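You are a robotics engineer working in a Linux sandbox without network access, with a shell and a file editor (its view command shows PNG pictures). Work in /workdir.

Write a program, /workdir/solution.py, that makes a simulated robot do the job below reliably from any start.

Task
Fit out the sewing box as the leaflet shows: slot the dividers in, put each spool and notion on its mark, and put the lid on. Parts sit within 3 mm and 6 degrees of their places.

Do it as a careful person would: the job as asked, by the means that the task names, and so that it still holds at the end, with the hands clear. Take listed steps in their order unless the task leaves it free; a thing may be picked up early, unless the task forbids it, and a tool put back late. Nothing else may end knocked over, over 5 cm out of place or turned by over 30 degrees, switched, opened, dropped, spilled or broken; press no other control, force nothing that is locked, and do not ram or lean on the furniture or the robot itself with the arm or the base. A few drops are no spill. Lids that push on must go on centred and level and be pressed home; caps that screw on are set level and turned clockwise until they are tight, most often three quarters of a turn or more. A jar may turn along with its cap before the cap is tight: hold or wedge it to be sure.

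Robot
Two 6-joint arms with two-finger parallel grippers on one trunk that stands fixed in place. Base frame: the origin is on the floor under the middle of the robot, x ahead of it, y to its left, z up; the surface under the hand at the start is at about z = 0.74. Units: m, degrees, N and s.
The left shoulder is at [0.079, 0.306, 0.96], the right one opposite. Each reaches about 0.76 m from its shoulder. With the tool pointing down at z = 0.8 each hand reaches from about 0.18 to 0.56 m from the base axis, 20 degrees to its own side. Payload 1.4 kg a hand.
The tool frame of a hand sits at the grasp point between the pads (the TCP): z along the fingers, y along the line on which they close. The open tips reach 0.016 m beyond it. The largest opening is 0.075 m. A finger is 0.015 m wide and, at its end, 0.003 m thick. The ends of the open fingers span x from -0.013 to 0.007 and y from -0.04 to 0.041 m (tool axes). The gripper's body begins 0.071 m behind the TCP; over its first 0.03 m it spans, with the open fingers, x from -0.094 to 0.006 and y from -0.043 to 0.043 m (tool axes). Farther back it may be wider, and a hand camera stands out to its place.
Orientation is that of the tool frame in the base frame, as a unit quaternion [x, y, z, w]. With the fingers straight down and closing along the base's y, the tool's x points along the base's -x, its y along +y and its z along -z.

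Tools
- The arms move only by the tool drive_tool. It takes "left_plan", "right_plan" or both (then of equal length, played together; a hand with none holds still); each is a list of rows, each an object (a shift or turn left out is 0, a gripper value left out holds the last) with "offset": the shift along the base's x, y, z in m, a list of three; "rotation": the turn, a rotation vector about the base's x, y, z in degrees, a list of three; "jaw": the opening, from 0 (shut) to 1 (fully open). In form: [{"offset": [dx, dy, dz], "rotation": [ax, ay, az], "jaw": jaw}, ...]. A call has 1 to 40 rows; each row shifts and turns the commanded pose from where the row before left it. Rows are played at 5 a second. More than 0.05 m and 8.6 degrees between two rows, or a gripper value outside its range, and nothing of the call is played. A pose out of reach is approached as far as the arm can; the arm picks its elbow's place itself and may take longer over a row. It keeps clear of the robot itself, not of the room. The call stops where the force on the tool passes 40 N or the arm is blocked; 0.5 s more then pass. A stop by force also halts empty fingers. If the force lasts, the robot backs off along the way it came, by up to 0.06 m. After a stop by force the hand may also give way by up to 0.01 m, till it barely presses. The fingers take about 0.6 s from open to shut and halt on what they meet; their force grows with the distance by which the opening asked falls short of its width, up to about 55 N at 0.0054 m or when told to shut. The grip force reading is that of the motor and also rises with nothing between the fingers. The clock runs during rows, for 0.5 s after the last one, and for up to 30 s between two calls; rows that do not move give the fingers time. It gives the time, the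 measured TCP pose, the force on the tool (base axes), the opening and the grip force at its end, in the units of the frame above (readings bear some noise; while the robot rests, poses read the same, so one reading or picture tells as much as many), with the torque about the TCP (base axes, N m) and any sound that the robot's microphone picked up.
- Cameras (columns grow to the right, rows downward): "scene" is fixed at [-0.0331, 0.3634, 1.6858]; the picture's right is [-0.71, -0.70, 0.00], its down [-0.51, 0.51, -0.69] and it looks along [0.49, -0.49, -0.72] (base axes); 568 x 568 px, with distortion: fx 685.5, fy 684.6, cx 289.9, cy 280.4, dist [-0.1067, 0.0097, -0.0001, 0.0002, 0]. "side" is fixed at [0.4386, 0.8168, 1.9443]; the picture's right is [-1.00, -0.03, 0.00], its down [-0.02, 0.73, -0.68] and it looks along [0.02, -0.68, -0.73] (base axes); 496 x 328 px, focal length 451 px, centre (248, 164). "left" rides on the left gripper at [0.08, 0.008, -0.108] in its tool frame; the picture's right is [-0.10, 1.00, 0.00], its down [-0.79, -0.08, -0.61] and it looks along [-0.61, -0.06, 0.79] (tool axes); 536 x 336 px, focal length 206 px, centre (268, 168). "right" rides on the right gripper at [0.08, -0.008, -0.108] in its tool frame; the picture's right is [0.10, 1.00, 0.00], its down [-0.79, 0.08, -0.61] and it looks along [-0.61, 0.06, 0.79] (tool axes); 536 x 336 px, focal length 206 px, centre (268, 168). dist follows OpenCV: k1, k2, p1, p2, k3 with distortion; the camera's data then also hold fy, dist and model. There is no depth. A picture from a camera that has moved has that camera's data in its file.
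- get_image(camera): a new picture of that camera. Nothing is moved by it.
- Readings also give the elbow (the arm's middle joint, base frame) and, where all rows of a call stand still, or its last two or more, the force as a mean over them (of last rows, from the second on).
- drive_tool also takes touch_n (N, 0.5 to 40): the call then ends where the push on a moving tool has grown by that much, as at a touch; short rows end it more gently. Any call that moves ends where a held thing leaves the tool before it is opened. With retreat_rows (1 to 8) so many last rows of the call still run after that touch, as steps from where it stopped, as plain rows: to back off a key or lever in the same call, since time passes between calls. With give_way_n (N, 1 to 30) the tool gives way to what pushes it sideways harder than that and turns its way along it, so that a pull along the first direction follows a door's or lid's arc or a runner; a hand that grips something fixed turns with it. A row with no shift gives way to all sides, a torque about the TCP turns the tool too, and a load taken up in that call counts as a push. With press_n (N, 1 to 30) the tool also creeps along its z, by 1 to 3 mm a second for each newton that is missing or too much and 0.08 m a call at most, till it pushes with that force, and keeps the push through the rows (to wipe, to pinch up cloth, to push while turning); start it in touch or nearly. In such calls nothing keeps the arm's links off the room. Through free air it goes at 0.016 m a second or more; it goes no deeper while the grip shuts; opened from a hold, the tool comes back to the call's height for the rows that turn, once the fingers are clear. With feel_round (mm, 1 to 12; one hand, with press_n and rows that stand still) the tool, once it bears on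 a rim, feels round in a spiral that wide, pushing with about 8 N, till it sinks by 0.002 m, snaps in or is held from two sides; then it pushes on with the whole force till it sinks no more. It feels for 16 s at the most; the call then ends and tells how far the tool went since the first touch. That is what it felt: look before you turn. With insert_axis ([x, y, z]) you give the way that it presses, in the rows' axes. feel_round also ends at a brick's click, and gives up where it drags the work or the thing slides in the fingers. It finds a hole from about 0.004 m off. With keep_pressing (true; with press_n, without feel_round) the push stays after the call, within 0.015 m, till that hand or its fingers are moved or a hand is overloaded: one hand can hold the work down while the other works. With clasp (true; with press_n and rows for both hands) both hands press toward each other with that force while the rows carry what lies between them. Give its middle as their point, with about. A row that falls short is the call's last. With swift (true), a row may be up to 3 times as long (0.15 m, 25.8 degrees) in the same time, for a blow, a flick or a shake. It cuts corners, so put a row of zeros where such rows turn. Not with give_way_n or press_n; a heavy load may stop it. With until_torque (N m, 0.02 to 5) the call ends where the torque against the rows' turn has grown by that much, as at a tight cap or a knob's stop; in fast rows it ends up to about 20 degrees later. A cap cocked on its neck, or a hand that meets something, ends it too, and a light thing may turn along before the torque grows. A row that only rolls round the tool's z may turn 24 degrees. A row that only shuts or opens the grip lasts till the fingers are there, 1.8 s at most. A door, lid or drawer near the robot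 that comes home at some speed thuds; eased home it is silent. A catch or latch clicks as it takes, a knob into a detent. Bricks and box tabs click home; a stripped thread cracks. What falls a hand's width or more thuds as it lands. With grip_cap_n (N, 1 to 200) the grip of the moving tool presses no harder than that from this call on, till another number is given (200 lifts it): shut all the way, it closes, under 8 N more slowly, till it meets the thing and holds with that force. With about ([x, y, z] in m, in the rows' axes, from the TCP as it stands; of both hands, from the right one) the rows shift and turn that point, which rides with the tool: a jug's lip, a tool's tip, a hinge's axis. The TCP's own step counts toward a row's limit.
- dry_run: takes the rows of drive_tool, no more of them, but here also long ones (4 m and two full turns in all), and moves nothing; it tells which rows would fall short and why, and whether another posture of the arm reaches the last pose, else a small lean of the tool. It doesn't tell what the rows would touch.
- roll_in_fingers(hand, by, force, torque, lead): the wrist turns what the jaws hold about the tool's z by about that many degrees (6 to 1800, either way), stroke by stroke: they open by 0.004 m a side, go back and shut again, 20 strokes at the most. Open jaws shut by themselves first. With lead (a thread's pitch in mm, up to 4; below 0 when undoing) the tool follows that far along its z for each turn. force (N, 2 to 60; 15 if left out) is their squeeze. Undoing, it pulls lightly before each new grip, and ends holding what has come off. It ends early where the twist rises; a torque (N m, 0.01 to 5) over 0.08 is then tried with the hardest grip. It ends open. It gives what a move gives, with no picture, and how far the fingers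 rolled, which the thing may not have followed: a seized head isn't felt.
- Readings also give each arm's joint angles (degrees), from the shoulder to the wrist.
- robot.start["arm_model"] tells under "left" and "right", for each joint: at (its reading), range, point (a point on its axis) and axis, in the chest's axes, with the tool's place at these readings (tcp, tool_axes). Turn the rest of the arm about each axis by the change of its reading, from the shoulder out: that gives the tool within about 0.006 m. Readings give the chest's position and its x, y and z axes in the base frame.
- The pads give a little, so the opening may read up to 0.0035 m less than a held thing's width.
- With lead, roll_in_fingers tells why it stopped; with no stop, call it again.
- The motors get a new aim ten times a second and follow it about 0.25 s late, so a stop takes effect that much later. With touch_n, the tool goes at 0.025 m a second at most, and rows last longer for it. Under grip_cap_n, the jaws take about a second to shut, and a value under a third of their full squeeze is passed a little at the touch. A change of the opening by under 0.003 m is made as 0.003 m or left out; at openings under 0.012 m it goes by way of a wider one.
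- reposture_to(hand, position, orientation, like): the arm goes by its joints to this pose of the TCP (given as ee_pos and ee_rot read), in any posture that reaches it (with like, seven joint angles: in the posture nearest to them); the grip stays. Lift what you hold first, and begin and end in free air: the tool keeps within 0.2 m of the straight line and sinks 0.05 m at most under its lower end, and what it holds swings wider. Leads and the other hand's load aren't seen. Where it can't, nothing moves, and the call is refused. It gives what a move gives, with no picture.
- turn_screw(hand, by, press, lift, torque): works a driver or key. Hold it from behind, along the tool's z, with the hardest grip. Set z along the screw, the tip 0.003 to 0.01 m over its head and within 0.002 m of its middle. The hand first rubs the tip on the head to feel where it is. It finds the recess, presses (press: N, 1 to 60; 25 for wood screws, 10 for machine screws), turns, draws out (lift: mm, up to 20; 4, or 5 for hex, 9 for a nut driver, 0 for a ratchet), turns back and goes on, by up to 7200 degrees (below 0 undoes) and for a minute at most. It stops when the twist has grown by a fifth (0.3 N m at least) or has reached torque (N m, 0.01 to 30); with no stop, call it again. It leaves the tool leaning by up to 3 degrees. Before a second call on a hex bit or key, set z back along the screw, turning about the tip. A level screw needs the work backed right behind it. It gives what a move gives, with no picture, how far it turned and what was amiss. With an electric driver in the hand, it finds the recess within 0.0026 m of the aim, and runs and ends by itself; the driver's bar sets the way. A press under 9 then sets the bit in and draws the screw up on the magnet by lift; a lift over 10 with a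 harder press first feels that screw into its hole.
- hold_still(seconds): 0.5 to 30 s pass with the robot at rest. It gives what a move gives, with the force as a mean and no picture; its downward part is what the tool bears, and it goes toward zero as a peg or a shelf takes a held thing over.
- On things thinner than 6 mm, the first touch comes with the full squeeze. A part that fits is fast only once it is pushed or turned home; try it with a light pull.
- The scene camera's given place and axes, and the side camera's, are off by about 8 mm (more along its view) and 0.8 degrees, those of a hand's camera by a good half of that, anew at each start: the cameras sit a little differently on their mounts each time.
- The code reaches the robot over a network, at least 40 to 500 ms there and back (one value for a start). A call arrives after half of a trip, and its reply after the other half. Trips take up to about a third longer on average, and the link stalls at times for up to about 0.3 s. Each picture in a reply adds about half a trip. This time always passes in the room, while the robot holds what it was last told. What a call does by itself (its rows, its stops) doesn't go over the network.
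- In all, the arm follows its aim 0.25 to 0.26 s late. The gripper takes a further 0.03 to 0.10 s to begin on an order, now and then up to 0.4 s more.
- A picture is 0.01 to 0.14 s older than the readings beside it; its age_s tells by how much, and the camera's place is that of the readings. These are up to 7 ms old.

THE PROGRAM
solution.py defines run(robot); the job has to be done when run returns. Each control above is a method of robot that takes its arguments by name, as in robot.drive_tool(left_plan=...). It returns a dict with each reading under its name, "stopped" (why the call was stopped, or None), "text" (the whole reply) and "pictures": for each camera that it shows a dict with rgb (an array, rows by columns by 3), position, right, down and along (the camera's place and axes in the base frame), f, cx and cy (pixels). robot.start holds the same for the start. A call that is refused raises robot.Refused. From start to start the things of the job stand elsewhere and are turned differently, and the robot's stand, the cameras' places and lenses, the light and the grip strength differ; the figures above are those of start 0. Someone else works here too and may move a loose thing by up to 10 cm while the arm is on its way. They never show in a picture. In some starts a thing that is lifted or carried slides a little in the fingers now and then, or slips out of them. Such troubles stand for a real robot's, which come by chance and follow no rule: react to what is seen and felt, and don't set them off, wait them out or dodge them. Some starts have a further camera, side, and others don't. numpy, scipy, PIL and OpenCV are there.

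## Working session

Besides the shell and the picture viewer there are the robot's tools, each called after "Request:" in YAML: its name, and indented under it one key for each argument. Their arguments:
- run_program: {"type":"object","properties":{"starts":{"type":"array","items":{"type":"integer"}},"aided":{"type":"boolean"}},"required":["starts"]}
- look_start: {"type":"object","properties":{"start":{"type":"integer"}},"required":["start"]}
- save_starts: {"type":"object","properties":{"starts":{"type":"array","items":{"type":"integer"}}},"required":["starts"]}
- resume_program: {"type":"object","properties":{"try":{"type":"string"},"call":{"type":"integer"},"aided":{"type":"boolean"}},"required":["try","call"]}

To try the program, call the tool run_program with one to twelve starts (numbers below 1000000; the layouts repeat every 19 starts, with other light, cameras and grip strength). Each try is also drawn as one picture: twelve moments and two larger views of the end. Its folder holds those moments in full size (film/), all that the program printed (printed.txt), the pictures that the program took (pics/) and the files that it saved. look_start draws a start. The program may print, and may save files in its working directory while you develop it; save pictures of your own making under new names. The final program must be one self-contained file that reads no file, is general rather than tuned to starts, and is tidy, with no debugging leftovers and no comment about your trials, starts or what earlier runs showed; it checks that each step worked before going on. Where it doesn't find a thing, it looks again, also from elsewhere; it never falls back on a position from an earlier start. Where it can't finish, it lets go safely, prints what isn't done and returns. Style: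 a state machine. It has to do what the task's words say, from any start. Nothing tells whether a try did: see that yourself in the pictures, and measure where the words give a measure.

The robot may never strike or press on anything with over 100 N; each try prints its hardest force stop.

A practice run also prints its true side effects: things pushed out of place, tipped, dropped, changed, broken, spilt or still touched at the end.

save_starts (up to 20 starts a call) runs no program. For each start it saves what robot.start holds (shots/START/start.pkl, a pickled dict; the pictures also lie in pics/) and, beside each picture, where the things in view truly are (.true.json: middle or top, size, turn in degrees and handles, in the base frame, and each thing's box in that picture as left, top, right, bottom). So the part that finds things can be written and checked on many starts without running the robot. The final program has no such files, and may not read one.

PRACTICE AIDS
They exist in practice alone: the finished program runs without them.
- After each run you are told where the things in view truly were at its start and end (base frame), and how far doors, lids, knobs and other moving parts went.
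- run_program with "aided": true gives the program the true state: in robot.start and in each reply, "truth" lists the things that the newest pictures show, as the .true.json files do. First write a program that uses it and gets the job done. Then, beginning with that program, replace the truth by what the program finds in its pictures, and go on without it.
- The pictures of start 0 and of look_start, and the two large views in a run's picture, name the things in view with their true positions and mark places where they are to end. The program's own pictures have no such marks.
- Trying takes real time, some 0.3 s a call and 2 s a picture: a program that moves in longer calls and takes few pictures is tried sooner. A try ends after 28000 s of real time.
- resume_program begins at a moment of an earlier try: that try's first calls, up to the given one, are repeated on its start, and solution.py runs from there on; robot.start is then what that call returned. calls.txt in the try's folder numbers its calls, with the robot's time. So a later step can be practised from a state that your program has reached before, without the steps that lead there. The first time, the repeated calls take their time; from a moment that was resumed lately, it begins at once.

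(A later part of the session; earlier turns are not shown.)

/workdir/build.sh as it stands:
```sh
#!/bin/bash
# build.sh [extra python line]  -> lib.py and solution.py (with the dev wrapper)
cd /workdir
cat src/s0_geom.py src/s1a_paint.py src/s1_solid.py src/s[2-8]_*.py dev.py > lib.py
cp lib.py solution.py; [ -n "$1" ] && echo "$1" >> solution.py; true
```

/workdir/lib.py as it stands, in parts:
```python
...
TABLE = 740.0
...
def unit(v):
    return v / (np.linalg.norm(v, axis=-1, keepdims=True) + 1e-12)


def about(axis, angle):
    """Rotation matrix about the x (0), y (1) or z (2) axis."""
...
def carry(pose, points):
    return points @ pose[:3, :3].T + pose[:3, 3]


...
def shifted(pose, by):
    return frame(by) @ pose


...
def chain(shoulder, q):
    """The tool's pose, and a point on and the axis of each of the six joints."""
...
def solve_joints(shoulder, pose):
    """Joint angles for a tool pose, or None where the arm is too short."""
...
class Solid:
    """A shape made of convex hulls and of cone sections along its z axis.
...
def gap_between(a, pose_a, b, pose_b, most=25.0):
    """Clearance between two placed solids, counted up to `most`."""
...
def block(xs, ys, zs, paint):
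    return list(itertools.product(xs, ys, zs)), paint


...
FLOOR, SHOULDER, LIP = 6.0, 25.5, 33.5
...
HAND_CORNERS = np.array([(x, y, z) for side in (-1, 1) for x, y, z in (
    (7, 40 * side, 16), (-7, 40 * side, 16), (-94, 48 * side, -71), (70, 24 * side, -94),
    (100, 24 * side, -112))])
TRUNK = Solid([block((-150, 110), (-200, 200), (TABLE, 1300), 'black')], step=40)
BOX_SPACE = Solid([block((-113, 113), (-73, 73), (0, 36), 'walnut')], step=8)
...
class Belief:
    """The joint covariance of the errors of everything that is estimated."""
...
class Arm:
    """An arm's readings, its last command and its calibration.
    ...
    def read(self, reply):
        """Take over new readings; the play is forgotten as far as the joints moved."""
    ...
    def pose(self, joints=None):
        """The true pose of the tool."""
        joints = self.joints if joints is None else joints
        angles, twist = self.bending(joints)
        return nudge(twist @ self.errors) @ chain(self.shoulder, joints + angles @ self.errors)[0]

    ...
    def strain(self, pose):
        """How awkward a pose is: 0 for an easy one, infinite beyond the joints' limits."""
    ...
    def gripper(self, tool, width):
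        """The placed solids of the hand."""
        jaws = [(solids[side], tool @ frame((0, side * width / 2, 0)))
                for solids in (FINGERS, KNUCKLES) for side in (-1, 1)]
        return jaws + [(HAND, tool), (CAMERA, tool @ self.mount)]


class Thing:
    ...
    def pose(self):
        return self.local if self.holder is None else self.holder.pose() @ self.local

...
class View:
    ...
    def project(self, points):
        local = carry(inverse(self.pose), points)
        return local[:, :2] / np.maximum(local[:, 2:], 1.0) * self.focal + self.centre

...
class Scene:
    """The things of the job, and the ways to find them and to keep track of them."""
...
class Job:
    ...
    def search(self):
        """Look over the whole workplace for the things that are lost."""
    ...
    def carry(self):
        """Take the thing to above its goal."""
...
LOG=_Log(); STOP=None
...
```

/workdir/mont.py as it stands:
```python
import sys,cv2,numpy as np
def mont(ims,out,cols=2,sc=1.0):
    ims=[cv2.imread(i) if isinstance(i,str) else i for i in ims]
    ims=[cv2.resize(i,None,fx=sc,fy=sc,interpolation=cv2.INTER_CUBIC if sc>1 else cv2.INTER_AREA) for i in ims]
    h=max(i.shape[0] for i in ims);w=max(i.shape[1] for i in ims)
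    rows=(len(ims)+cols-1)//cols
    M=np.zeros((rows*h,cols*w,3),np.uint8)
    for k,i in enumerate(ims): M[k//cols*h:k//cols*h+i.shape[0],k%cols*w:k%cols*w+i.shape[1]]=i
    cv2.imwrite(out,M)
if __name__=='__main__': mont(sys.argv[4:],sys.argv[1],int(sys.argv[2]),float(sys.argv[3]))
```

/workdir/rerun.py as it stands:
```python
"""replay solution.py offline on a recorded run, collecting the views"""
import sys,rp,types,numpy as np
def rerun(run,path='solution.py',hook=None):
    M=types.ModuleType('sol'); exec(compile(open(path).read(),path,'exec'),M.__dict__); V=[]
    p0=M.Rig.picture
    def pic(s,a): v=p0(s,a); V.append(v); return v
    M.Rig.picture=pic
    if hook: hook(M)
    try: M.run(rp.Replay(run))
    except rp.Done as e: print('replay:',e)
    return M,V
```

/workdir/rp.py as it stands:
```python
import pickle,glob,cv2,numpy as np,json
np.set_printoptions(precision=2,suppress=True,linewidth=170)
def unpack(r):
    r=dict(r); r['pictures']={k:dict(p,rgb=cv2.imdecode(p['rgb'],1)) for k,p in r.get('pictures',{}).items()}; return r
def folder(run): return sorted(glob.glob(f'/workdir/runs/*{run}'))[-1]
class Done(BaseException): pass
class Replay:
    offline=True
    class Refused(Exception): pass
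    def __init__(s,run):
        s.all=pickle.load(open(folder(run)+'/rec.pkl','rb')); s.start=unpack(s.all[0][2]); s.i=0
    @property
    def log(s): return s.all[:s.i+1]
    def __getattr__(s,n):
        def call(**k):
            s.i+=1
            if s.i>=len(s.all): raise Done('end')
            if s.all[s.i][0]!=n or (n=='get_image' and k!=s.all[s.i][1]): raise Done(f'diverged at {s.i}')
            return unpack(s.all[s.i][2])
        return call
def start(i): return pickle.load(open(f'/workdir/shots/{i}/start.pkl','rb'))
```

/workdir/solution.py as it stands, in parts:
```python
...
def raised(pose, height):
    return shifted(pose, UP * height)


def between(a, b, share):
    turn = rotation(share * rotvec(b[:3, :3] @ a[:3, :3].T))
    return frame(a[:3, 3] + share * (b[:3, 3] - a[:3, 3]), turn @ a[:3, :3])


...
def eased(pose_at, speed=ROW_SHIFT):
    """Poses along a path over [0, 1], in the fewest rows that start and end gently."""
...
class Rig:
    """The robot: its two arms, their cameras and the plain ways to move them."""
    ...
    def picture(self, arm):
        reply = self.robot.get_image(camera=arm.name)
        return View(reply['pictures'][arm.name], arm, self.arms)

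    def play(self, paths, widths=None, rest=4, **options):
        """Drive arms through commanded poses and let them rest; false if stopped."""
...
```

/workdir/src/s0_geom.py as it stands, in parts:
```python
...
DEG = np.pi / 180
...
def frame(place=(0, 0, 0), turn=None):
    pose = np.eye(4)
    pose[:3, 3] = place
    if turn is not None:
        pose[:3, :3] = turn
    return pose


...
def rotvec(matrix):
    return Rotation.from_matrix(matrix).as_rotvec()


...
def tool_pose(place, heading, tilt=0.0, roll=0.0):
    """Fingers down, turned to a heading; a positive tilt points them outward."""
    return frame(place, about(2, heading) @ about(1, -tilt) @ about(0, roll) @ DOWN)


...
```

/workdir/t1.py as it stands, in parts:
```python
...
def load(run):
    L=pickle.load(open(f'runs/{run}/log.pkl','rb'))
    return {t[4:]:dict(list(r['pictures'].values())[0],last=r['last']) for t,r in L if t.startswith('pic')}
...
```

```bash
cd /workdir; ls -l --time-style=full-iso runs/012_start0/{solution.py,log.txt,film.png} runs/012_start0/pics/003_left.png | cut -c24-; head -5 runs/012_start0/calls.txt | cut -c1-200
cat src/s0_geom.py | sed -n '1,200p' > /tmp/g.py
cat /tmp/g.py - > solution.py <<'E'
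import pickle
def run(robot):
    s=robot.start; out=[]
    here=frame(1000*np.array(s['right_ee_pos']),Rotation.from_quat(s['right_ee_rot']).as_matrix())
    for y,h,t,z in itertools.product((-300,-200,-100,0,80),(-90,-45,0,45,90,135),(0,20,40),(775,850)):
        p=tool_pose((360,y,z),h*DEG,t*DEG)
        rows=[dict(offset=((p[:3,3]-here[:3,3])/1000).tolist(),rotation=(rotvec(p[:3,:3]@here[:3,:3].T)/DEG).tolist())]+[dict(offset=[-.005,0,0])]*39
        try: r=robot.dry_run(right_plan=rows); out.append((y,h,t,z,r['text']))
        except robot.Refused as e: out.append((y,h,t,z,'REFUSED '+str(e)))
    pickle.dump(out,open('dry.pkl','wb'))
E
```

```text
t 1219206 1970-01-01 00:00:00.000000000 +0000 runs/012_start0/film.png
t   70700 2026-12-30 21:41:35.465046168 +0000 runs/012_start0/log.txt
t  229596 1970-01-01 00:00:00.000000000 +0000 runs/012_start0/pics/003_left.png
t   90020 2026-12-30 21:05:16.302971450 +0000 runs/012_start0/solution.py
1 5.2 s drive_tool
2 5.5 s get_image
3 6.0 s get_image
4 10.2 s drive_tool
5 10.6 s get_image
```

Request:
run_program:
  starts: [0]
  aided: true

```text
start 0: the program ran to its end; ended at 57 s after 180 calls; force stops 0; side effects: none; picture: runs/013_start0/film.png
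truly, at the start (base frame, m): sewing box middle [0.622, -0.313, 0.766], turned 93.0 degrees; long divider middle [0.638, -0.04, 0.766], turned 0.0 degrees; short divider middle [0.638, 0.002, 0.766], turned 0.0 degrees; short divider middle [0.638, 0.044, 0.766], turned 0.0 degrees; teal wooden spool middle [0.452, -0.135, 0.77], turned 177.0 degrees; blue wooden spool middle [0.414, -0.019, 0.754], turned 90.0 degrees; pink wooden spool middle [0.515, 0.059, 0.77], turned -110.0 degrees; yellow wooden spool middle [0.328, -0.293, 0.762], turned 59.0 degrees; brass thimble middle [0.498, -0.097, 0.76], turned -151.0 degrees; needle case middle [0.408, -0.144, 0.763], turned 60.0 degrees; red pincushion middle [0.424, 0.06, 0.765], turned 82.0 degrees; rolled measuring tape middle [0.435, -0.303, 0.755], turned -90.0 degrees; safety pin tin middle [0.477, -0.492, 0.769], turned 65.0 degrees; sewing box lid middle [0.633, -0.528, 0.776], turned 0.0 degrees; caddy middle [0.51, 0.556, 0.771], turned -90.0 degrees; green project board middle [0.598, -0.228, 0.744], turned -90.0 degrees
truly, at the end (base frame, m): sewing box middle [0.622, -0.313, 0.766], turned 93.0 degrees; long divider middle [0.638, -0.04, 0.766], turned 0.0 degrees; short divider middle [0.638, 0.002, 0.766], turned 0.0 degrees; short divider middle [0.638, 0.044, 0.766], turned 0.0 degrees; teal wooden spool middle [0.452, -0.135, 0.77], turned 177.0 degrees; blue wooden spool middle [0.414, -0.019, 0.754], turned 90.0 degrees; pink wooden spool middle [0.515, 0.059, 0.77], turned -110.0 degrees; yellow wooden spool middle [0.328, -0.293, 0.762], turned 59.0 degrees; brass thimble middle [0.498, -0.097, 0.76], turned -151.0 degrees; needle case middle [0.408, -0.144, 0.763], turned 60.0 degrees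; red pincushion middle [0.424, 0.06, 0.765], turned 82.0 degrees; rolled measuring tape middle [0.435, -0.303, 0.755], turned -90.0 degrees; safety pin tin middle [0.477, -0.492, 0.769], turned 65.0 degrees; sewing box lid middle [0.633, -0.528, 0.776], turned 0.0 degrees; caddy middle [0.51, 0.556, 0.771], turned -90.0 degrees; green project board middle [0.598, -0.228, 0.744], turned -90.0 degrees
```

```bash
cd /workdir; export OMP_NUM_THREADS=1; cat > f_body.py <<'E'
import pickle,re
from lib import *
np.set_printoptions(precision=0,suppress=True,linewidth=170)
D=pickle.load(open('runs/013_start0/dry.pkl','rb'))
print(D[70][:4],D[70][4][:500]); 
for y,h,t,z,text in D:
    m=re.search(r"row (\d+)[^\n]*?: ([^;\n]*)",text)
    rows=[(int(a),b) for a,b in re.findall(r"row (\d+): ([^;\n]*)",text)]
    b=[r for r in rows if 'body' in r[1]]
    if b and b[0][0]>1:
        x=360-5*(b[0][0]-1)+2.5; T=tool_pose((x,y,z),h*DEG,t*DEG); q=solve_joints(np.array([60,-300,960.]),T); _,P,_=chain(np.array([60,-300,960.]),q)
        print(y,h,t,z,x,'cam',carry(T,np.array([80,-8,-108.])),'wr',P[4],'kn',P[3],'back',carry(T,np.array([-94,0,-85.])))
E
python f_body.py | cut -c1-520 | head -70
```

```text
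(-200, 135, 40, 775) right hand would fall short: row 1, 2, 3, 4, 5, 6, 7, 8, 9, 10, 11, 12, 13, 14, 15, 16, 17, 18, 19, 20, 21, 22, 23, 24, 25, 26, 27, 28, 29, 30, 31, 32, 33, 34, 35, 36, 37, 38, 39, 40 (row 1: joint 6 at its end (1 is at the shoulder); short by 0.021 m and 15.0 degrees; no clear posture reaches the last pose from here)
-300 -90 0 775 222.5 cam [ 214. -220.  883.] wr [ 222. -344.  941.] kn [ 222. -344. 1015.] back [ 222. -394.  860.]
-300 -90 0 850 207.5 cam [ 200. -220.  958.] wr [ 208. -344. 1016.] kn [ 208. -344. 1090.] back [ 208. -394.  935.]
-300 -90 20 775 222.5 cam [ 214. -188.  849.] wr [ 223. -284.  946.] kn [ 225. -284. 1020.] back [ 222. -359.  887.]
-300 -90 20 850 207.5 cam [ 200. -188.  924.] wr [ 208. -284. 1021.] kn [ 210. -284. 1095.] back [ 208. -359.  962.]
-300 -45 0 775 207.5 cam [ 145. -249.  883.] wr [ 239. -331.  941.] kn [ 239. -331. 1015.] back [ 274. -366.  860.]
-300 -45 0 850 197.5 cam [ 135. -249.  958.] wr [ 229. -331. 1016.] kn [ 229. -331. 1090.] back [ 264. -366.  935.]
-300 -45 20 775 272.5 cam [ 188. -226.  849.] wr [ 262. -289.  946.] kn [ 244. -290. 1018.] back [ 314. -342.  887.]
-300 -45 20 850 197.5 cam [ 113. -226.  924.] wr [ 187. -289. 1021.] kn [ 170. -290. 1093.] back [ 239. -342.  962.]
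-300 -45 40 775 287.5 cam [ 189. -213.  806.] wr [ 236. -248.  931.] kn [ 209. -256.  999.] back [ 300. -312.  901.]
-300 -45 40 850 207.5 cam [ 109. -213.  881.] wr [ 156. -248. 1006.] kn [ 141. -256. 1078.] back [ 220. -312.  976.]
-300 0 0 775 202.5 cam [ 122. -308.  883.] wr [ 246. -300.  941.] kn [ 246. -300. 1015.] back [ 296. -300.  860.]
-300 0 0 850 222.5 cam [ 142. -308.  958.] wr [ 266. -300. 1016.] kn [ 266. -300. 1090.] back [ 316. -300.  935.]
-300 0 20 775 302.5 cam [ 190. -308.  849.] wr [ 287. -300.  946.] kn [ 262. -300. 1016.] back [ 362. -300.  887.]
-300 0 20 850 257.5 cam [ 145. -308.  924.] wr [ 242. -300. 1021.] kn [ 217. -300. 1091.] back [ 317. -300.  962.]
-300 0 40 775 317.5 cam [ 187. -308.  806.] wr [ 244. -300.  931.] kn [ 197. -300.  987.] back [ 335. -300.  901.]
-300 0 40 850 257.5 cam [ 127. -308.  881.] wr [ 184. -300. 1006.] kn [ 137. -300. 1062.] back [ 275. -300.  976.]
-300 45 0 775 207.5 cam [ 157. -362.  883.] wr [ 239. -269.  941.] kn [ 239. -269. 1015.] back [ 274. -234.  860.]
-300 45 0 850 197.5 cam [ 147. -362.  958.] wr [ 229. -269. 1016.] kn [ 229. -269. 1090.] back [ 264. -234.  935.]
-300 45 20 775 257.5 cam [ 184. -385.  849.] wr [ 247. -311.  946.] kn [ 229. -310. 1018.] back [ 299. -258.  887.]
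-300 45 20 850 197.5 cam [ 124. -385.  924.] wr [ 187. -311. 1021.] kn [ 170. -310. 1093.] back [ 239. -258.  962.]
-300 45 40 775 272.5 cam [ 186. -398.  806.] wr [ 221. -352.  931.] kn [ 196. -344. 1000.] back [ 285. -288.  901.]
-300 45 40 850 202.5 cam [ 116. -398.  881.] wr [ 151. -352. 1006.] kn [ 137. -344. 1078.] back [ 215. -288.  976.]
-300 90 0 775 222.5 cam [ 230. -380.  883.] wr [ 222. -256.  941.] kn [ 222. -256. 1015.] back [ 222. -206.  860.]
-300 90 0 850 207.5 cam [ 216. -380.  958.] wr [ 208. -256. 1016.] kn [ 208. -256. 1090.] back [ 208. -206.  935.]
-300 90 20 775 222.5 cam [ 230. -412.  849.] wr [ 223. -316.  946.] kn [ 225. -316. 1020.] back [ 222. -241.  887.]
-300 90 20 850 207.5 cam [ 216. -412.  924.] wr [ 208. -316. 1021.] kn [ 210. -316. 1095.] back [ 208. -241.  962.]
-200 -90 0 775 222.5 cam [ 214. -120.  883.] wr [ 223. -244.  941.] kn [ 223. -244. 1015.] back [ 222. -294.  860.]
-200 -90 0 850 207.5 cam [ 200. -120.  958.] wr [ 207. -244. 1016.] kn [ 207. -244. 1090.] back [ 208. -294.  935.]
-200 -45 0 775 207.5 cam [ 145. -149.  883.] wr [ 239. -231.  941.] kn [ 239. -231. 1015.] back [ 274. -266.  860.]
-200 -45 0 850 197.5 cam [ 135. -149.  958.] wr [ 229. -231. 1016.] kn [ 229. -231. 1090.] back [ 264. -266.  935.]
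-200 -45 20 775 272.5 cam [ 188. -126.  849.] wr [ 262. -189.  946.] kn [ 255. -193. 1020.] back [ 314. -242.  887.]
-200 -45 20 850 197.5 cam [ 113. -126.  924.] wr [ 187. -189. 1021.] kn [ 185. -190. 1095.] back [ 239. -242.  962.]
-200 -45 40 775 287.5 cam [ 189. -113.  806.] wr [ 236. -148.  931.] kn [ 232. -151. 1005.] back [ 300. -212.  901.]
-200 -45 40 850 202.5 cam [ 104. -113.  881.] wr [ 151. -148. 1006.] kn [ 158. -136. 1078.] back [ 215. -212.  976.]
-200 0 0 775 177.5 cam [  98. -208.  883.] wr [ 221. -200.  941.] kn [ 221. -200. 1015.] back [ 272. -200.  860.]
-200 0 0 850 167.5 cam [  88. -208.  958.] wr [ 212. -200. 1016.] kn [ 212. -200. 1090.] back [ 262. -200.  935.]
-200 0 20 775 302.5 cam [ 190. -208.  849.] wr [ 287. -200.  946.] kn [ 266. -209. 1017.] back [ 362. -200.  887.]
-200 0 20 850 172.5 cam [  60. -208.  924.] wr [ 157. -200. 1021.] kn [ 144. -213. 1093.] back [ 232. -200.  962.]
-200 0 40 775 317.5 cam [ 187. -208.  806.] wr [ 244. -200.  931.] kn [ 206. -221.  990.] back [ 335. -200.  901.]
-200 0 40 850 247.5 cam [ 117. -208.  881.] wr [ 174. -200. 1006.] kn [ 145. -226. 1068.] back [ 265. -200.  976.]
-200 45 0 775 207.5 cam [ 157. -262.  883.] wr [ 239. -169.  941.] kn [ 239. -169. 1015.] back [ 274. -134.  860.]
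-200 45 0 850 197.5 cam [ 147. -262.  958.] wr [ 229. -169. 1016.] kn [ 229. -169. 1090.] back [ 264. -134.  935.]
-200 45 20 775 257.5 cam [ 184. -285.  849.] wr [ 247. -211.  946.] kn [ 225. -221. 1016.] back [ 299. -158.  887.]
-200 45 20 850 212.5 cam [ 139. -285.  924.] wr [ 202. -211. 1021.] kn [ 181. -224. 1091.] back [ 254. -158.  962.]
-200 45 40 775 272.5 cam [ 186. -298.  806.] wr [ 221. -252.  931.] kn [ 179. -264.  990.] back [ 285. -188.  901.]
-200 45 40 850 212.5 cam [ 126. -298.  881.] wr [ 161. -252. 1006.] kn [ 119. -272. 1064.] back [ 225. -188.  976.]
-200 90 0 775 222.5 cam [ 230. -280.  883.] wr [ 222. -156.  941.] kn [ 222. -156. 1015.] back [ 222. -106.  860.]
-200 90 0 850 207.5 cam [ 216. -280.  958.] wr [ 208. -156. 1016.] kn [ 208. -156. 1090.] back [ 208. -106.  935.]
-200 90 20 775 222.5 cam [ 230. -312.  849.] wr [ 223. -216.  946.] kn [ 212. -221. 1019.] back [ 222. -141.  887.]
-200 90 20 850 207.5 cam [ 216. -312.  924.] wr [ 208. -216. 1021.] kn [ 196. -222. 1094.] back [ 208. -141.  962.]
-200 90 40 775 222.5 cam [ 230. -331.  806.] wr [ 222. -273.  931.] kn [ 213. -275. 1004.] back [ 222. -183.  901.]
-200 90 40 850 207.5 cam [ 216. -331.  881.] wr [ 208. -273. 1006.] kn [ 197. -275. 1079.] back [ 208. -183.  976.]
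-200 135 0 775 272.5 cam [ 335. -251.  883.] wr [ 241. -169.  941.] kn [ 241. -169. 1015.] back [ 206. -134.  860.]
-200 135 0 850 212.5 cam [ 275. -251.  958.] wr [ 181. -169. 1016.] kn [ 181. -169. 1090.] back [ 146. -134.  935.]
-100 -45 0 775 207.5 cam [145. -49. 883.] wr [ 239. -131.  941.] kn [ 239. -131. 1015.] back [ 274. -166.  860.]
-100 -45 0 850 197.5 cam [135. -49. 958.] wr [ 229. -131. 1016.] kn [ 229. -131. 1090.] back [ 264. -166.  935.]
-100 -45 20 775 272.5 cam [188. -26. 849.] wr [262. -89. 946.] kn [ 262.  -89. 1020.] back [ 314. -142.  887.]
-100 -45 20 850 197.5 cam [113. -26. 924.] wr [ 187.  -89. 1021.] kn [ 190.  -83. 1095.] back [ 239. -142.  962.]
-100 -45 40 775 287.5 cam [189. -13. 806.] wr [236. -48. 931.] kn [ 242.  -39. 1004.] back [ 300. -112.  901.]
-100 0 0 775 167.5 cam [  88. -108.  883.] wr [ 211. -100.  941.] kn [ 211. -100. 1015.] back [ 262. -100.  860.]
-100 0 0 850 167.5 cam [  88. -108.  958.] wr [ 212. -100. 1016.] kn [ 212. -100. 1090.] back [ 262. -100.  935.]
-100 0 20 775 297.5 cam [ 185. -108.  849.] wr [ 282. -100.  946.] kn [ 268. -113. 1018.] back [ 357. -100.  887.]
-100 0 20 850 172.5 cam [  60. -108.  924.] wr [ 157. -100. 1021.] kn [ 152. -110. 1094.] back [ 232. -100.  962.]
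-100 0 40 775 317.5 cam [ 187. -108.  806.] wr [ 244. -100.  931.] kn [ 220. -127.  995.] back [ 335. -100.  901.]
-100 0 40 850 177.5 cam [  47. -108.  881.] wr [ 104. -100. 1006.] kn [ 101. -113. 1078.] back [ 195. -100.  976.]
-100 45 0 775 207.5 cam [ 157. -162.  883.] wr [239. -69. 941.] kn [ 239.  -69. 1015.] back [274. -34. 860.]
-100 45 0 850 197.5 cam [ 147. -162.  958.] wr [ 229.  -69. 1016.] kn [ 229.  -69. 1090.] back [264. -34. 935.]
-100 45 20 775 257.5 cam [ 184. -185.  849.] wr [ 247. -111.  946.] kn [ 229. -129. 1016.] back [299. -58. 887.]
-100 45 20 850 197.5 cam [ 124. -185.  924.] wr [ 187. -111. 1021.] kn [ 173. -132. 1091.] back [239. -58. 962.]
```

```bash
cd /workdir; export OMP_NUM_THREADS=1; python - <<'E'
import re
s=open('src/s2_shapes.py').read()
s=s.replace("TRUNK = Solid([block((-150, 110), (-200, 200), (TABLE, 1300), 'black')], step=40)","TRUNK = Solid([block((-150, 175), (-500, 500), (TABLE, 862), 'black'),\n               block((-150, 125), (-400, 400), (862, 1300), 'black')], step=200)")
open('src/s2_shapes.py','w').write(s)
E
./build.sh; cat > f_body.py <<'E'
import pickle,re
from lib import *
import rp
D=pickle.load(open('runs/013_start0/dry.pkl','rb')); arm=Arm('right',Belief(),rp.start(0)); out=[]
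for y,h,t,z,text in D:
    b=[int(a) for a,b in re.findall(r"row (\d+): ([^;\n]*)",text) if 'body' in b]
    if b and b[0]>1:
        x=360-5*(b[0]-1)+2.5
        for mine in range(380,150,-2):
            if min(gap_between(s,p,TRUNK,np.eye(4)) for s,p in arm.gripper(tool_pose((mine,y,z),h*DEG,t*DEG),75))<=0: break
        out.append((mine-x,y,h,t,z))
out.sort(); print(len(out),out[:14]); print(np.percentile([o[0] for o in out],[10,50,90]))
E
python f_body.py
```

```text
139 [(-0.5, -100, 135, 20, 775), (-0.5, 0, 135, 20, 775), (-0.5, 80, 135, 20, 775), (1.5, -200, 135, 0, 775), (1.5, -100, 135, 0, 775), (1.5, 0, 135, 0, 775), (1.5, 80, 135, 0, 775), (7.5, -100, 135, 40, 775), (7.5, 0, 135, 40, 775), (7.5, 80, 135, 40, 775), (8.5, -300, 0, 20, 850), (9.5, -300, 0, 0, 850), (10.5, -300, -90, 0, 850), (10.5, -300, -90, 20, 850)]
[10.5 14.5 56.5]
```

```bash
cd /workdir; ls shots/0 shots/0/pics start0 start0/pics | head -40; python - <<'E'
import json,glob
d=json.load(open(glob.glob('shots/0/pics/*scene.true.json')[0]))
d=d if isinstance(d,list) else d.get('things',d)
print(d[0]); print([t['name'] for t in d]); print({k for t in d for k in t})
E
```

```text
shots/0:
pics
start.pkl

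shots/0/pics:
000_left.json
000_left.png
000_left.true.json
000_right.json
000_right.png
000_right.true.json
000_scene.json
000_scene.png
000_scene.true.json
000_side.json
000_side.png
000_side.true.json

start0:
pics

start0/pics:
000_left.json
000_left.png
000_right.json
000_right.png
000_scene.json
000_scene.png
000_side.json
000_side.png
{'name': 'sewing box', 'centre': [0.622, -0.313, 0.766], 'size': [0.226, 0.146, 0.036], 'yaw': 93.0, 'tilt': 0, 'foot_top_z': [0.748, 0.784], 'box': [226, 211, 359, 318]}
['sewing box', 'long divider', 'short divider', 'short divider', 'teal wooden spool', 'blue wooden spool', 'pink wooden spool', 'yellow wooden spool', 'brass thimble', 'needle case', 'red pincushion', 'rolled measuring tape', 'safety pin tin', 'sewing box lid', 'caddy', 'green project board']
{'yaw', 'centre', 'box', 'size', 'name', 'tilt', 'foot_top_z'}
```

View /workdir/start0/pics/000_scene.png

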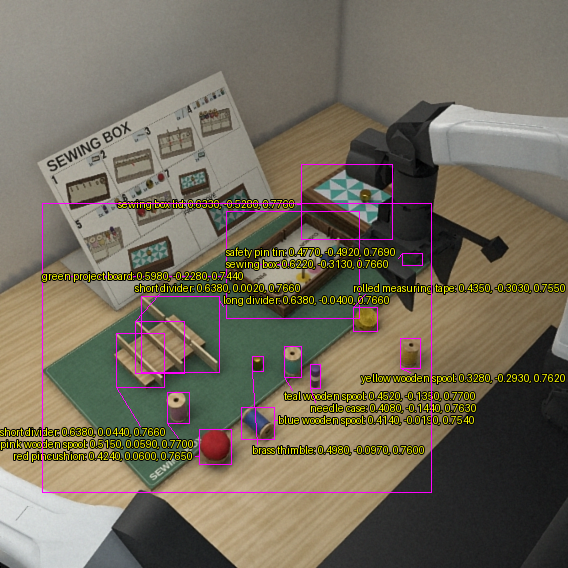

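```bash
cd /workdir; export OMP_NUM_THREADS=1 OPENBLAS_NUM_THREADS=1; cat > t_floor.py <<'E'
from rerun import *
import cv2,io,contextlib,time
from mont import mont
S=[]
def hook(M):
    l0=M.Scene.look
    def look(s,*a,**k):
        V=l0(s,*a,**k)
        for v in V: S.append((v,v.pose.copy(),s.box.pose().copy(),len(M.LOG.rec.log)))
        return V
    M.Scene.look=look; M.STOP=lambda job,st: len(M.LOG.rec.log)>52
t=time.time()
with contextlib.redirect_stdout(io.StringIO()):
    try: M,V=rerun('012_start0','runs/012_start0/solution.py',hook)
    except KeyboardInterrupt: pass
print(time.time()-t,[s[3] for s in S])
from lib import *
ims=[]
for v,P,B,i in S[:8]:
    v.pose=P; g=np.mgrid[-70:70:.2,-110:110:.2]; pts=np.c_[g[1].ravel(),-g[0].ravel(),np.full(g[0].size,FLOOR)]
    px=v.project(carry(B,pts)).reshape(*g[0].shape,2).astype(np.float32); im=cv2.remap(v.rgb[...,::-1].copy(),px,None,cv2.INTER_CUBIC).clip(0,255).astype(np.uint8)
    for x,y in ((71.3,-33.5),(0,-33.5),(-71.3,-33.5)): cv2.drawMarker(im,(int((x+110)*5),int((70-y)*5)),(0,0,255),0,12)
    ims.append(im)
mont([ims[k][250:] for k in (0,1,7)],'v/a.png',1)
E
python t_floor.py
```

```text
37.22044062614441 [22, 24, 26, 30, 33, 35, 42, 44, 46, 48, 52]
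```

View /workdir/v/a.png

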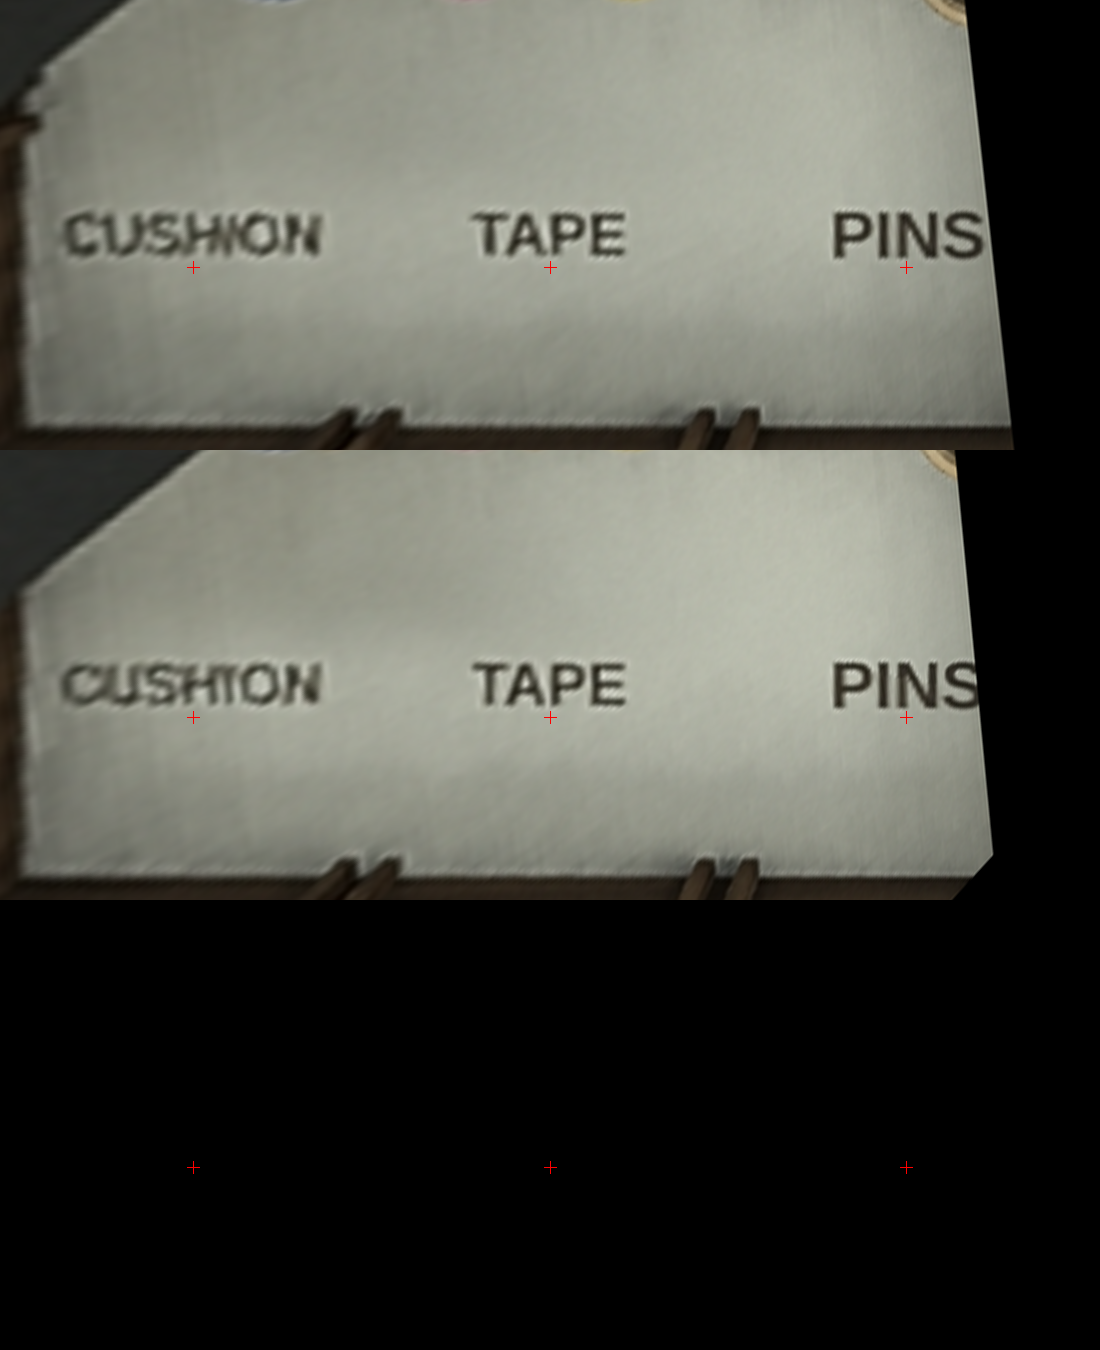

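```bash
cd /workdir; export OMP_NUM_THREADS=1; ls v | tr '\n' ' '; cat > t_leaf.py <<'E'
import json,glob,numpy as np,cv2
from mont import mont
c=[]
for f in glob.glob('runs/*/pics/*_left.json')+glob.glob('runs/*/pics/*_right.json'):
    d=json.load(open(f)); p=np.array(d['position']); a=np.array(d['along'])
    c.append((p[0]+0.25*a[0],f,p,a))
c.sort(key=lambda x:-x[0])
for x in c[:8]: print(x[1],x[2],x[3])
mont([cv2.imread(x[1].replace('.json','.png')) for x in c[:6]],'v/a.png',2)
E
python t_leaf.py
```

```text
005_start9.pkl V.pkl V2.pkl V3_1.0.pkl V3_1.01.pkl V3_2.2.pkl a.png all.txt b.png ff_008_start2.pkl ff_009_start0.pkl ff_009_start10.pkl ff_009_start13.pkl ff_009_start16.pkl ff_009_start18.pkl ff_009_start3.pkl ff_009_start6.pkl fric.pkl g.pkl g1.0.pkl g2.2.pkl g2.pkl g3.pkl g_state.pkl h.pkl kin.pkl m0.png m1.png m2.png o1.txt o2.txt pal.npy sc_009_start0.pkl runs/004_start2/pics/014_right.json [ 0.5319 -0.172   0.8336] [ 0.9429  0.3063 -0.1307]
runs/004_start2/pics/009_right.json [ 0.5114 -0.1988  0.8606] [ 0.9539  0.0556 -0.2947]
runs/004_start2/pics/038_left.json [0.4886 0.1057 0.8536] [ 0.9749 -0.0605 -0.2141]
runs/004_start2/pics/007_right.json [ 0.4914 -0.1353  0.8662] [ 0.9525  0.063  -0.298 ]
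runs/004_start2/pics/011_right.json [ 0.4924 -0.1008  0.8551] [ 0.9422  0.2315 -0.2421]
runs/009_start18/pics/031_left.json [0.4859 0.0794 0.9081] [ 0.931   0.1618 -0.3274]
runs/003_start2/pics/039_right.json [ 0.4693 -0.1566  0.9806] [ 0.9538  0.2814 -0.1058]
runs/008_start2/pics/044_right.json [ 0.4763 -0.5431  0.914 ] [ 0.9029  0.2785 -0.3275]
```

View /workdir/v/a.png

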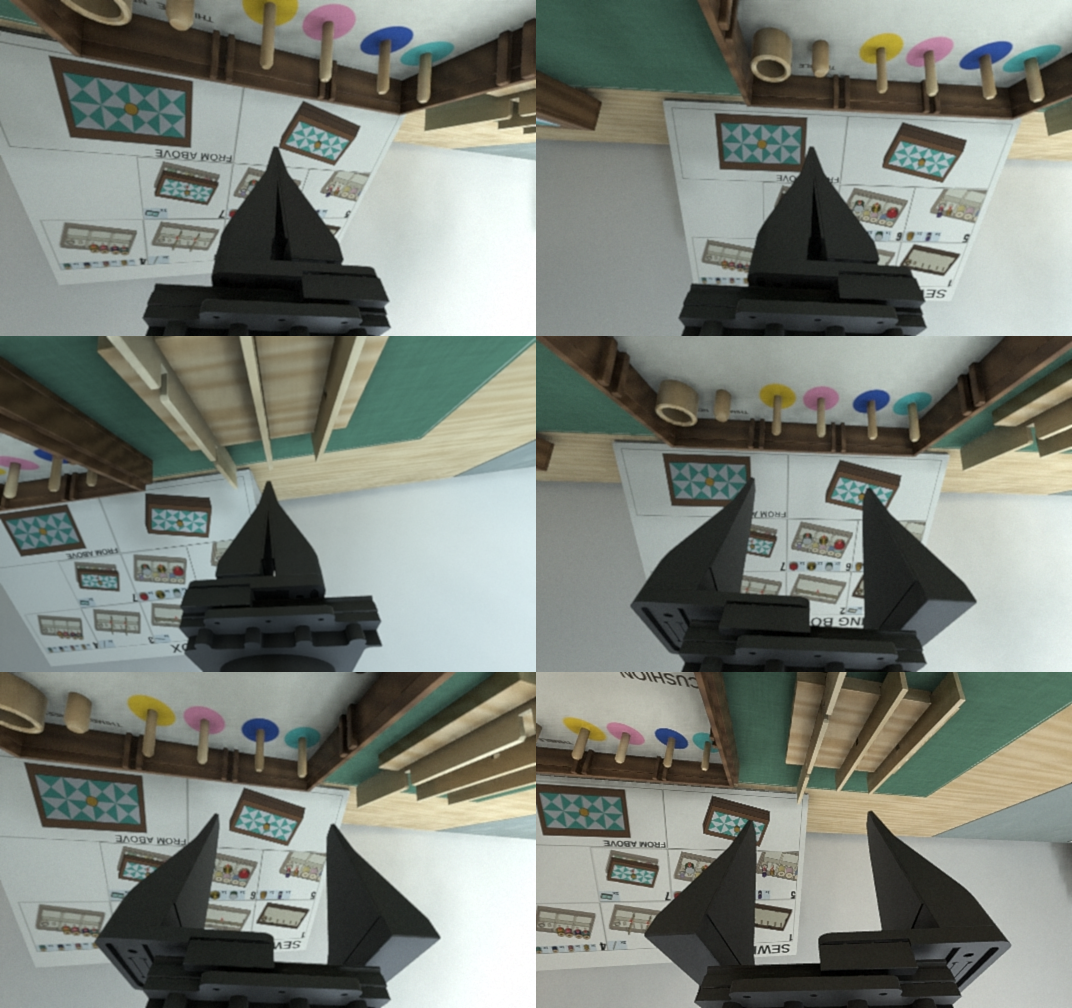

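```bash
cd /workdir; export OMP_NUM_THREADS=1; cat > t_leaf2.py <<'E'
import json,numpy as np
from lib import *
import rp
np.set_printoptions(precision=1,suppress=True)
def ray(n,u,v):
    d=json.load(open(f'runs/004_start2/pics/{n}.json')); return 1000*np.array(d['position']),unit(np.array(d['along'])+np.array(d['right'])*(u-268)/206+np.array(d['down'])*(v-168)/206)
def tri(*o):
    A=0;b=0
    for n,u,v in o: p,r=ray(n,u,v); M=np.eye(3)-np.outer(r,r); A=A+M; b=b+M@p
    return np.linalg.solve(A,b)
p6=tri(('009_right',342,208),('007_right',286,202),('038_left',160,234)); p8=tri(('009_right',388,150),('007_right',328,152),('038_left',178,179)); p9=tri(('009_right',225,141),('007_right',171,143),('038_left',42,193))
n=unit(np.cross(p6-p8,p9-p8)); n*=-np.sign(n[0]); print(p6,p8,p9,n*10)
import pickle
best=[]
for name in ('left','right'):
  arm=Arm(name,Belief(),rp.start(2)); arm.errors=arm.errors*0
  for h,t,r in itertools.product(range(-80,81,10),range(20,101,10),range(-80,81,20)):
   for sp in (0,90,-90):
    R=tool_pose((0,0,0),h*DEG,t*DEG,r*DEG)@frame(turn=about(2,sp*DEG)); C=R@arm.mount
    for u,v in itertools.product((-.8,-.4,0,.4,.8),(-.6,-.35)):
      d=C[:3,:3]@np.array([u,v,1]); 
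      if -unit(d)@n<.8: continue
      for dist in (80,100,120):
        T=shifted(R,p6-d*dist-C[:3,3]); pts=carry(T,HAND_CORNERS)
        if ((pts-p6)@n).min()>28 and pts[:,2].min()>815 and arm.strain(T)<1.6: best.append((dist/(-unit(d)@n)**.5,name,h,t,r,sp,u,v,T)); break
best.sort(key=lambda b:b[0])
for b in best[:8]: print(b[:8],b[8][:3,3])
pickle.dump(best[:40],open('v/leaf.pkl','wb'))
E
python t_leaf2.py
```

```text
[781. -81. 841.] [739.7 -37.6 773.8] [ 737.3 -234.2  780.6] [-8.4  0.3  5.4]
(np.float64(101.85612130742322), 'right', -60, 100, 80, -90, 0.8, -0.6) [742.7  -4.3 900. ]
(np.float64(101.97623139051414), 'right', 10, 100, -20, 90, -0.8, -0.6) [ 748.9 -139.4  921.1]
(np.float64(102.21649016335147), 'right', -40, 100, 60, -90, 0.8, -0.6) [739.5  -6.8 901.1]
(np.float64(102.50889001624294), 'right', -10, 100, 0, 90, -0.8, -0.6) [ 748.6 -134.3  924.5]
(np.float64(102.71098996509022), 'right', 60, 100, -80, 90, -0.8, -0.6) [ 746.7 -145.2  915.7]
(np.float64(102.81241581177594), 'right', -20, 100, 40, -90, 0.8, -0.6) [737.3 -10.3 903.6]
(np.float64(102.93943284672359), 'right', -30, 100, 20, 90, -0.8, -0.6) [ 750.1 -129.3  928.1]
(np.float64(103.09990657826351), 'right', 40, 100, -60, 90, -0.8, -0.6) [ 742.9 -142.1  916.5]
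```

```bash
cd /workdir; export OMP_NUM_THREADS=1; cat > /tmp/x.py <<'E'
def _run(robot):
    rig=Rig(robot,Belief()); a=rig.right; n=np.array([-.84,.03,.54])
    T=tool_pose((745,-133,921),10*DEG,100*DEG,-20*DEG)@frame(turn=about(2,90*DEG))
    q0=a.joints; q1=solve_joints(a.shoulder,shifted(T,n*70))
    rig.play({a:eased(lambda s:raised(chain(a.shoulder,q0+s*(q1-q0))[0],40*np.sin(np.pi*s)))},{a:75})
    rig.picture(a)
    for d in [(0,0,0),(0,12,0),(0,24,0),(-8,18,-12),(-8,8,-12),(4,18,8),(4,30,8),(-15,30,-22)]:
        s0=a.aim; rig.play({a:eased(lambda s:between(s0,shifted(T,d),s),12)}); rig.picture(a)
E
./build.sh; cat /tmp/x.py >> solution.py
```

```text
(no output)
```

Request:
run_program:
  starts: [2]
  aided: true

```text
start 2: the program ran to its end; ended at 25 s after 18 calls; force stops 0; side effects: none; picture: runs/014_start2/film.png
truly, at the start (base frame, m): sewing box middle [0.588, -0.128, 0.766], turned -90.0 degrees; long divider middle [0.588, 0.06, 0.766], turned 0.0 degrees; short divider middle [0.588, 0.102, 0.766], turned 0.0 degrees; short divider middle [0.588, 0.144, 0.766], turned 0.0 degrees; teal wooden spool middle [0.329, -0.16, 0.762], turned 108.0 degrees; blue wooden spool middle [0.344, 0.256, 0.762], turned 148.0 degrees; pink wooden spool middle [0.481, 0.259, 0.77], turned 70.0 degrees; yellow wooden spool middle [0.484, -0.106, 0.77], turned -110.0 degrees; brass thimble middle [0.456, -0.339, 0.76], turned -2.0 degrees; needle case middle [0.486, 0.105, 0.771], turned -145.0 degrees; red pincushion middle [0.414, 0.157, 0.769], turned 30.0 degrees; rolled measuring tape middle [0.389, -0.162, 0.757], turned 152.0 degrees; safety pin tin middle [0.407, -0.342, 0.769], turned -118.0 degrees; sewing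 box lid middle [0.626, -0.499, 0.775], turned -175.0 degrees; green project board middle [0.548, -0.128, 0.744], turned -90.0 degrees; caddy middle [0.46, 0.656, 0.771], turned -90.0 degrees
truly, at the end (base frame, m): sewing box middle [0.588, -0.128, 0.766], turned -90.0 degrees; long divider middle [0.588, 0.06, 0.766], turned 0.0 degrees; short divider middle [0.588, 0.102, 0.766], turned 0.0 degrees; short divider middle [0.588, 0.144, 0.766], turned 0.0 degrees; teal wooden spool middle [0.329, -0.16, 0.762], turned 108.0 degrees; blue wooden spool middle [0.344, 0.256, 0.762], turned 148.0 degrees; pink wooden spool middle [0.481, 0.259, 0.77], turned 70.0 degrees; yellow wooden spool middle [0.484, -0.106, 0.77], turned -110.0 degrees; brass thimble middle [0.456, -0.339, 0.76], turned -2.0 degrees; needle case middle [0.486, 0.105, 0.771], turned -145.0 degrees; red pincushion middle [0.414, 0.157, 0.769], turned 30.0 degrees; rolled measuring tape middle [0.389, -0.162, 0.757], turned 152.0 degrees; safety pin tin middle [0.407, -0.342, 0.769], turned -118.0 degrees; sewing box lid middle [0.626, -0.499, 0.775], turned -175.0 degrees; sewing box leaflet middle [0.821, -0.137, 0.873], turned -90.0 degrees; green project board middle [0.548, -0.128, 0.744], turned -90.0 degrees
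```

```bash
cd /workdir; python - <<'E'
import cv2,glob
from mont import mont
f=sorted(glob.glob('runs/014_start2/pics/0*_right.png'))[1:]; print(f)
mont([cv2.resize(cv2.imread(f[k]),None,fx=2,fy=2,interpolation=cv2.INTER_CUBIC) for k in (2,6)],'v/a.png',1)
E
```

```text
['runs/014_start2/pics/003_right.png', 'runs/014_start2/pics/005_right.png', 'runs/014_start2/pics/008_right.png', 'runs/014_start2/pics/010_right.png', 'runs/014_start2/pics/012_right.png', 'runs/014_start2/pics/015_right.png', 'runs/014_start2/pics/017_right.png', 'runs/014_start2/pics/019_right.png', 'runs/014_start2/pics/022_right.png']
```

View /workdir/v/a.png

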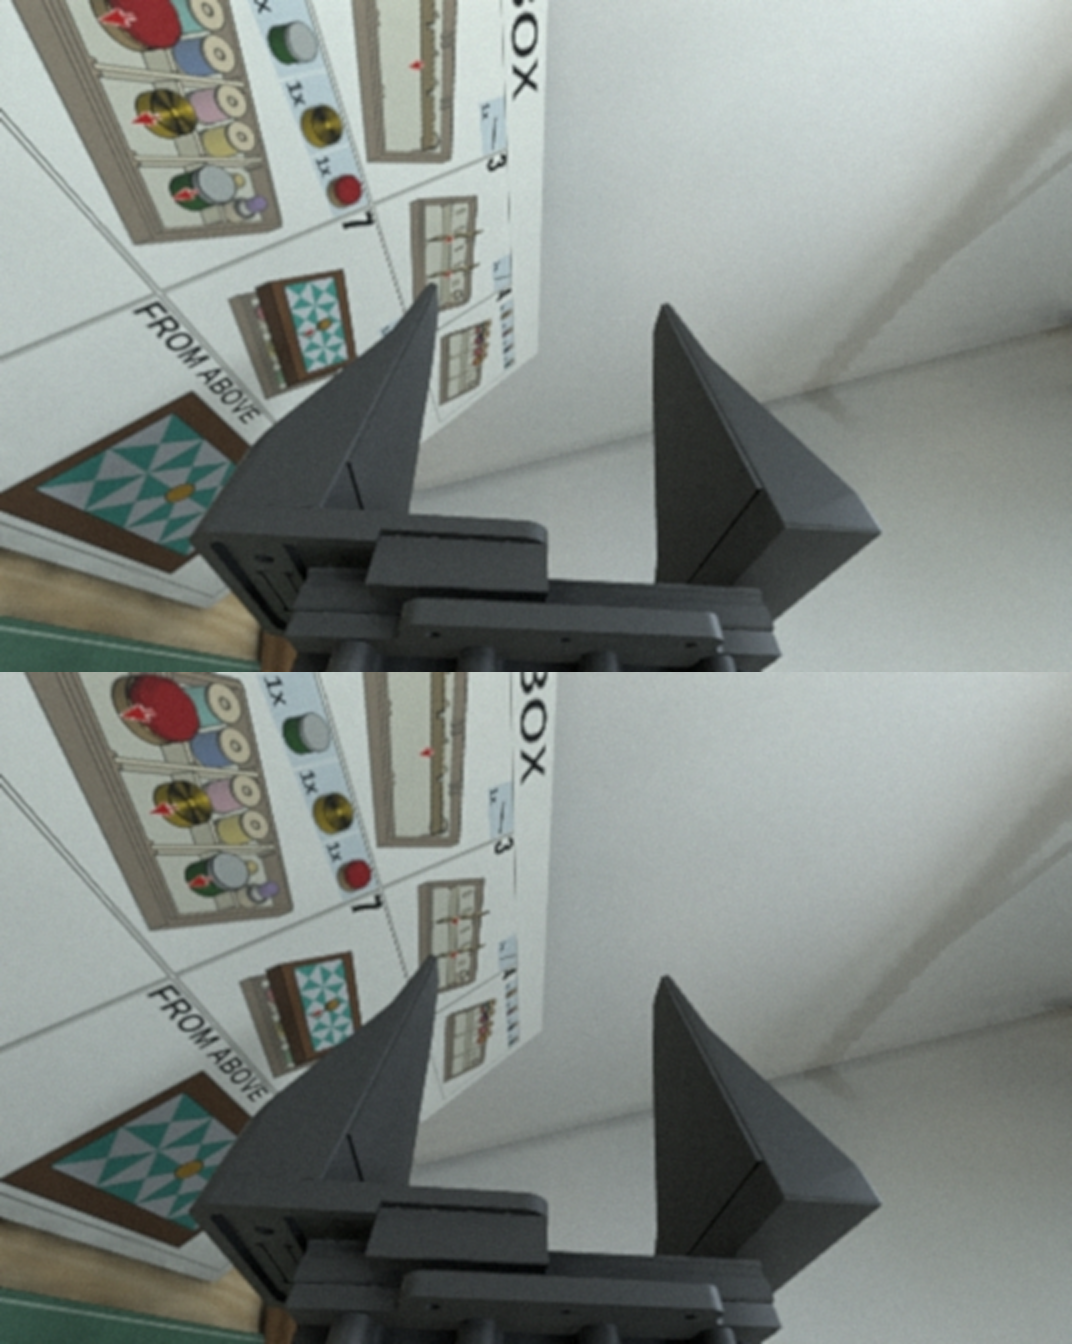

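```bash
cd /workdir; cat > t_leaf3.py <<'E'
import cv2,glob,json,numpy as np
f=sorted(glob.glob('runs/014_start2/pics/0*_right.png'))[2:]
n=np.array([-.84,.03,.54]); n/=np.linalg.norm(n); ex=np.cross([0,0,1],n); ex/=np.linalg.norm(ex); ey=np.cross(n,ex); p=np.array([781,-81,841.])
S=7; W,H=1500,760
def Hm(x):
    d=json.load(open(x.replace('.png','.json'))); R=np.array([d['right'],d['down'],d['along']]); K=np.array([[206,0,267.5],[0,206,167.5],[0,0,1]])
    return K@R@np.c_[ex/S,-ey/S,p-ex*60+ey*55-1000*np.array(d['position'])]
ims=[cv2.imread(x).astype(np.float32) for x in f]; w=lambda im,h:cv2.warpPerspective(im,h,(W,H),flags=cv2.INTER_CUBIC|cv2.WARP_INVERSE_MAP)
ref=w(ims[-1],Hm(f[-1])); acc=0; cnt=0; g=lambda i:cv2.cvtColor(i,cv2.COLOR_BGR2GRAY)
for x,im in zip(f,ims):
    a=w(im,Hm(x)); m=(w(np.ones_like(im),Hm(x))[...,0]>.99)&(cv2.blur(g(a),(61,61))>75); m=cv2.erode(m.astype(np.uint8),np.ones((31,31)))
    M=np.eye(3,dtype=np.float32)
    try:
        for b in (41,15,5): cc,M=cv2.findTransformECC(g(ref),g(a),M,cv2.MOTION_HOMOGRAPHY,(3,60,1e-6),m,b)
    except cv2.error: print('fail',x); continue
    print(x,cc); h=Hm(x)@M; k=(w(np.ones_like(im),h)>.99); acc=acc+w(im,h)*k; cnt=cnt+k
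o=acc/np.maximum(cnt,1); o=o+1.2*(o-cv2.GaussianBlur(o,(0,0),4)); cv2.imwrite('v/leaf.png',o.clip(0,255))
E
python t_leaf3.py
```

```text
runs/014_start2/pics/005_right.png 0.535653566485841
runs/014_start2/pics/008_right.png 0.6338778074231602
runs/014_start2/pics/010_right.png 0.8528976886050841
runs/014_start2/pics/012_right.png 0.8173370966422207
runs/014_start2/pics/015_right.png 0.7661415035265906
runs/014_start2/pics/017_right.png 0.5306164145034756
runs/014_start2/pics/019_right.png 0.4887301353166615
runs/014_start2/pics/022_right.png 1.0000000003126086[ WARN:0@85.292] global loadsave.cpp:1063 imwrite_ Unsupported depth image for selected encoder is fallbacked to CV_8U.
```

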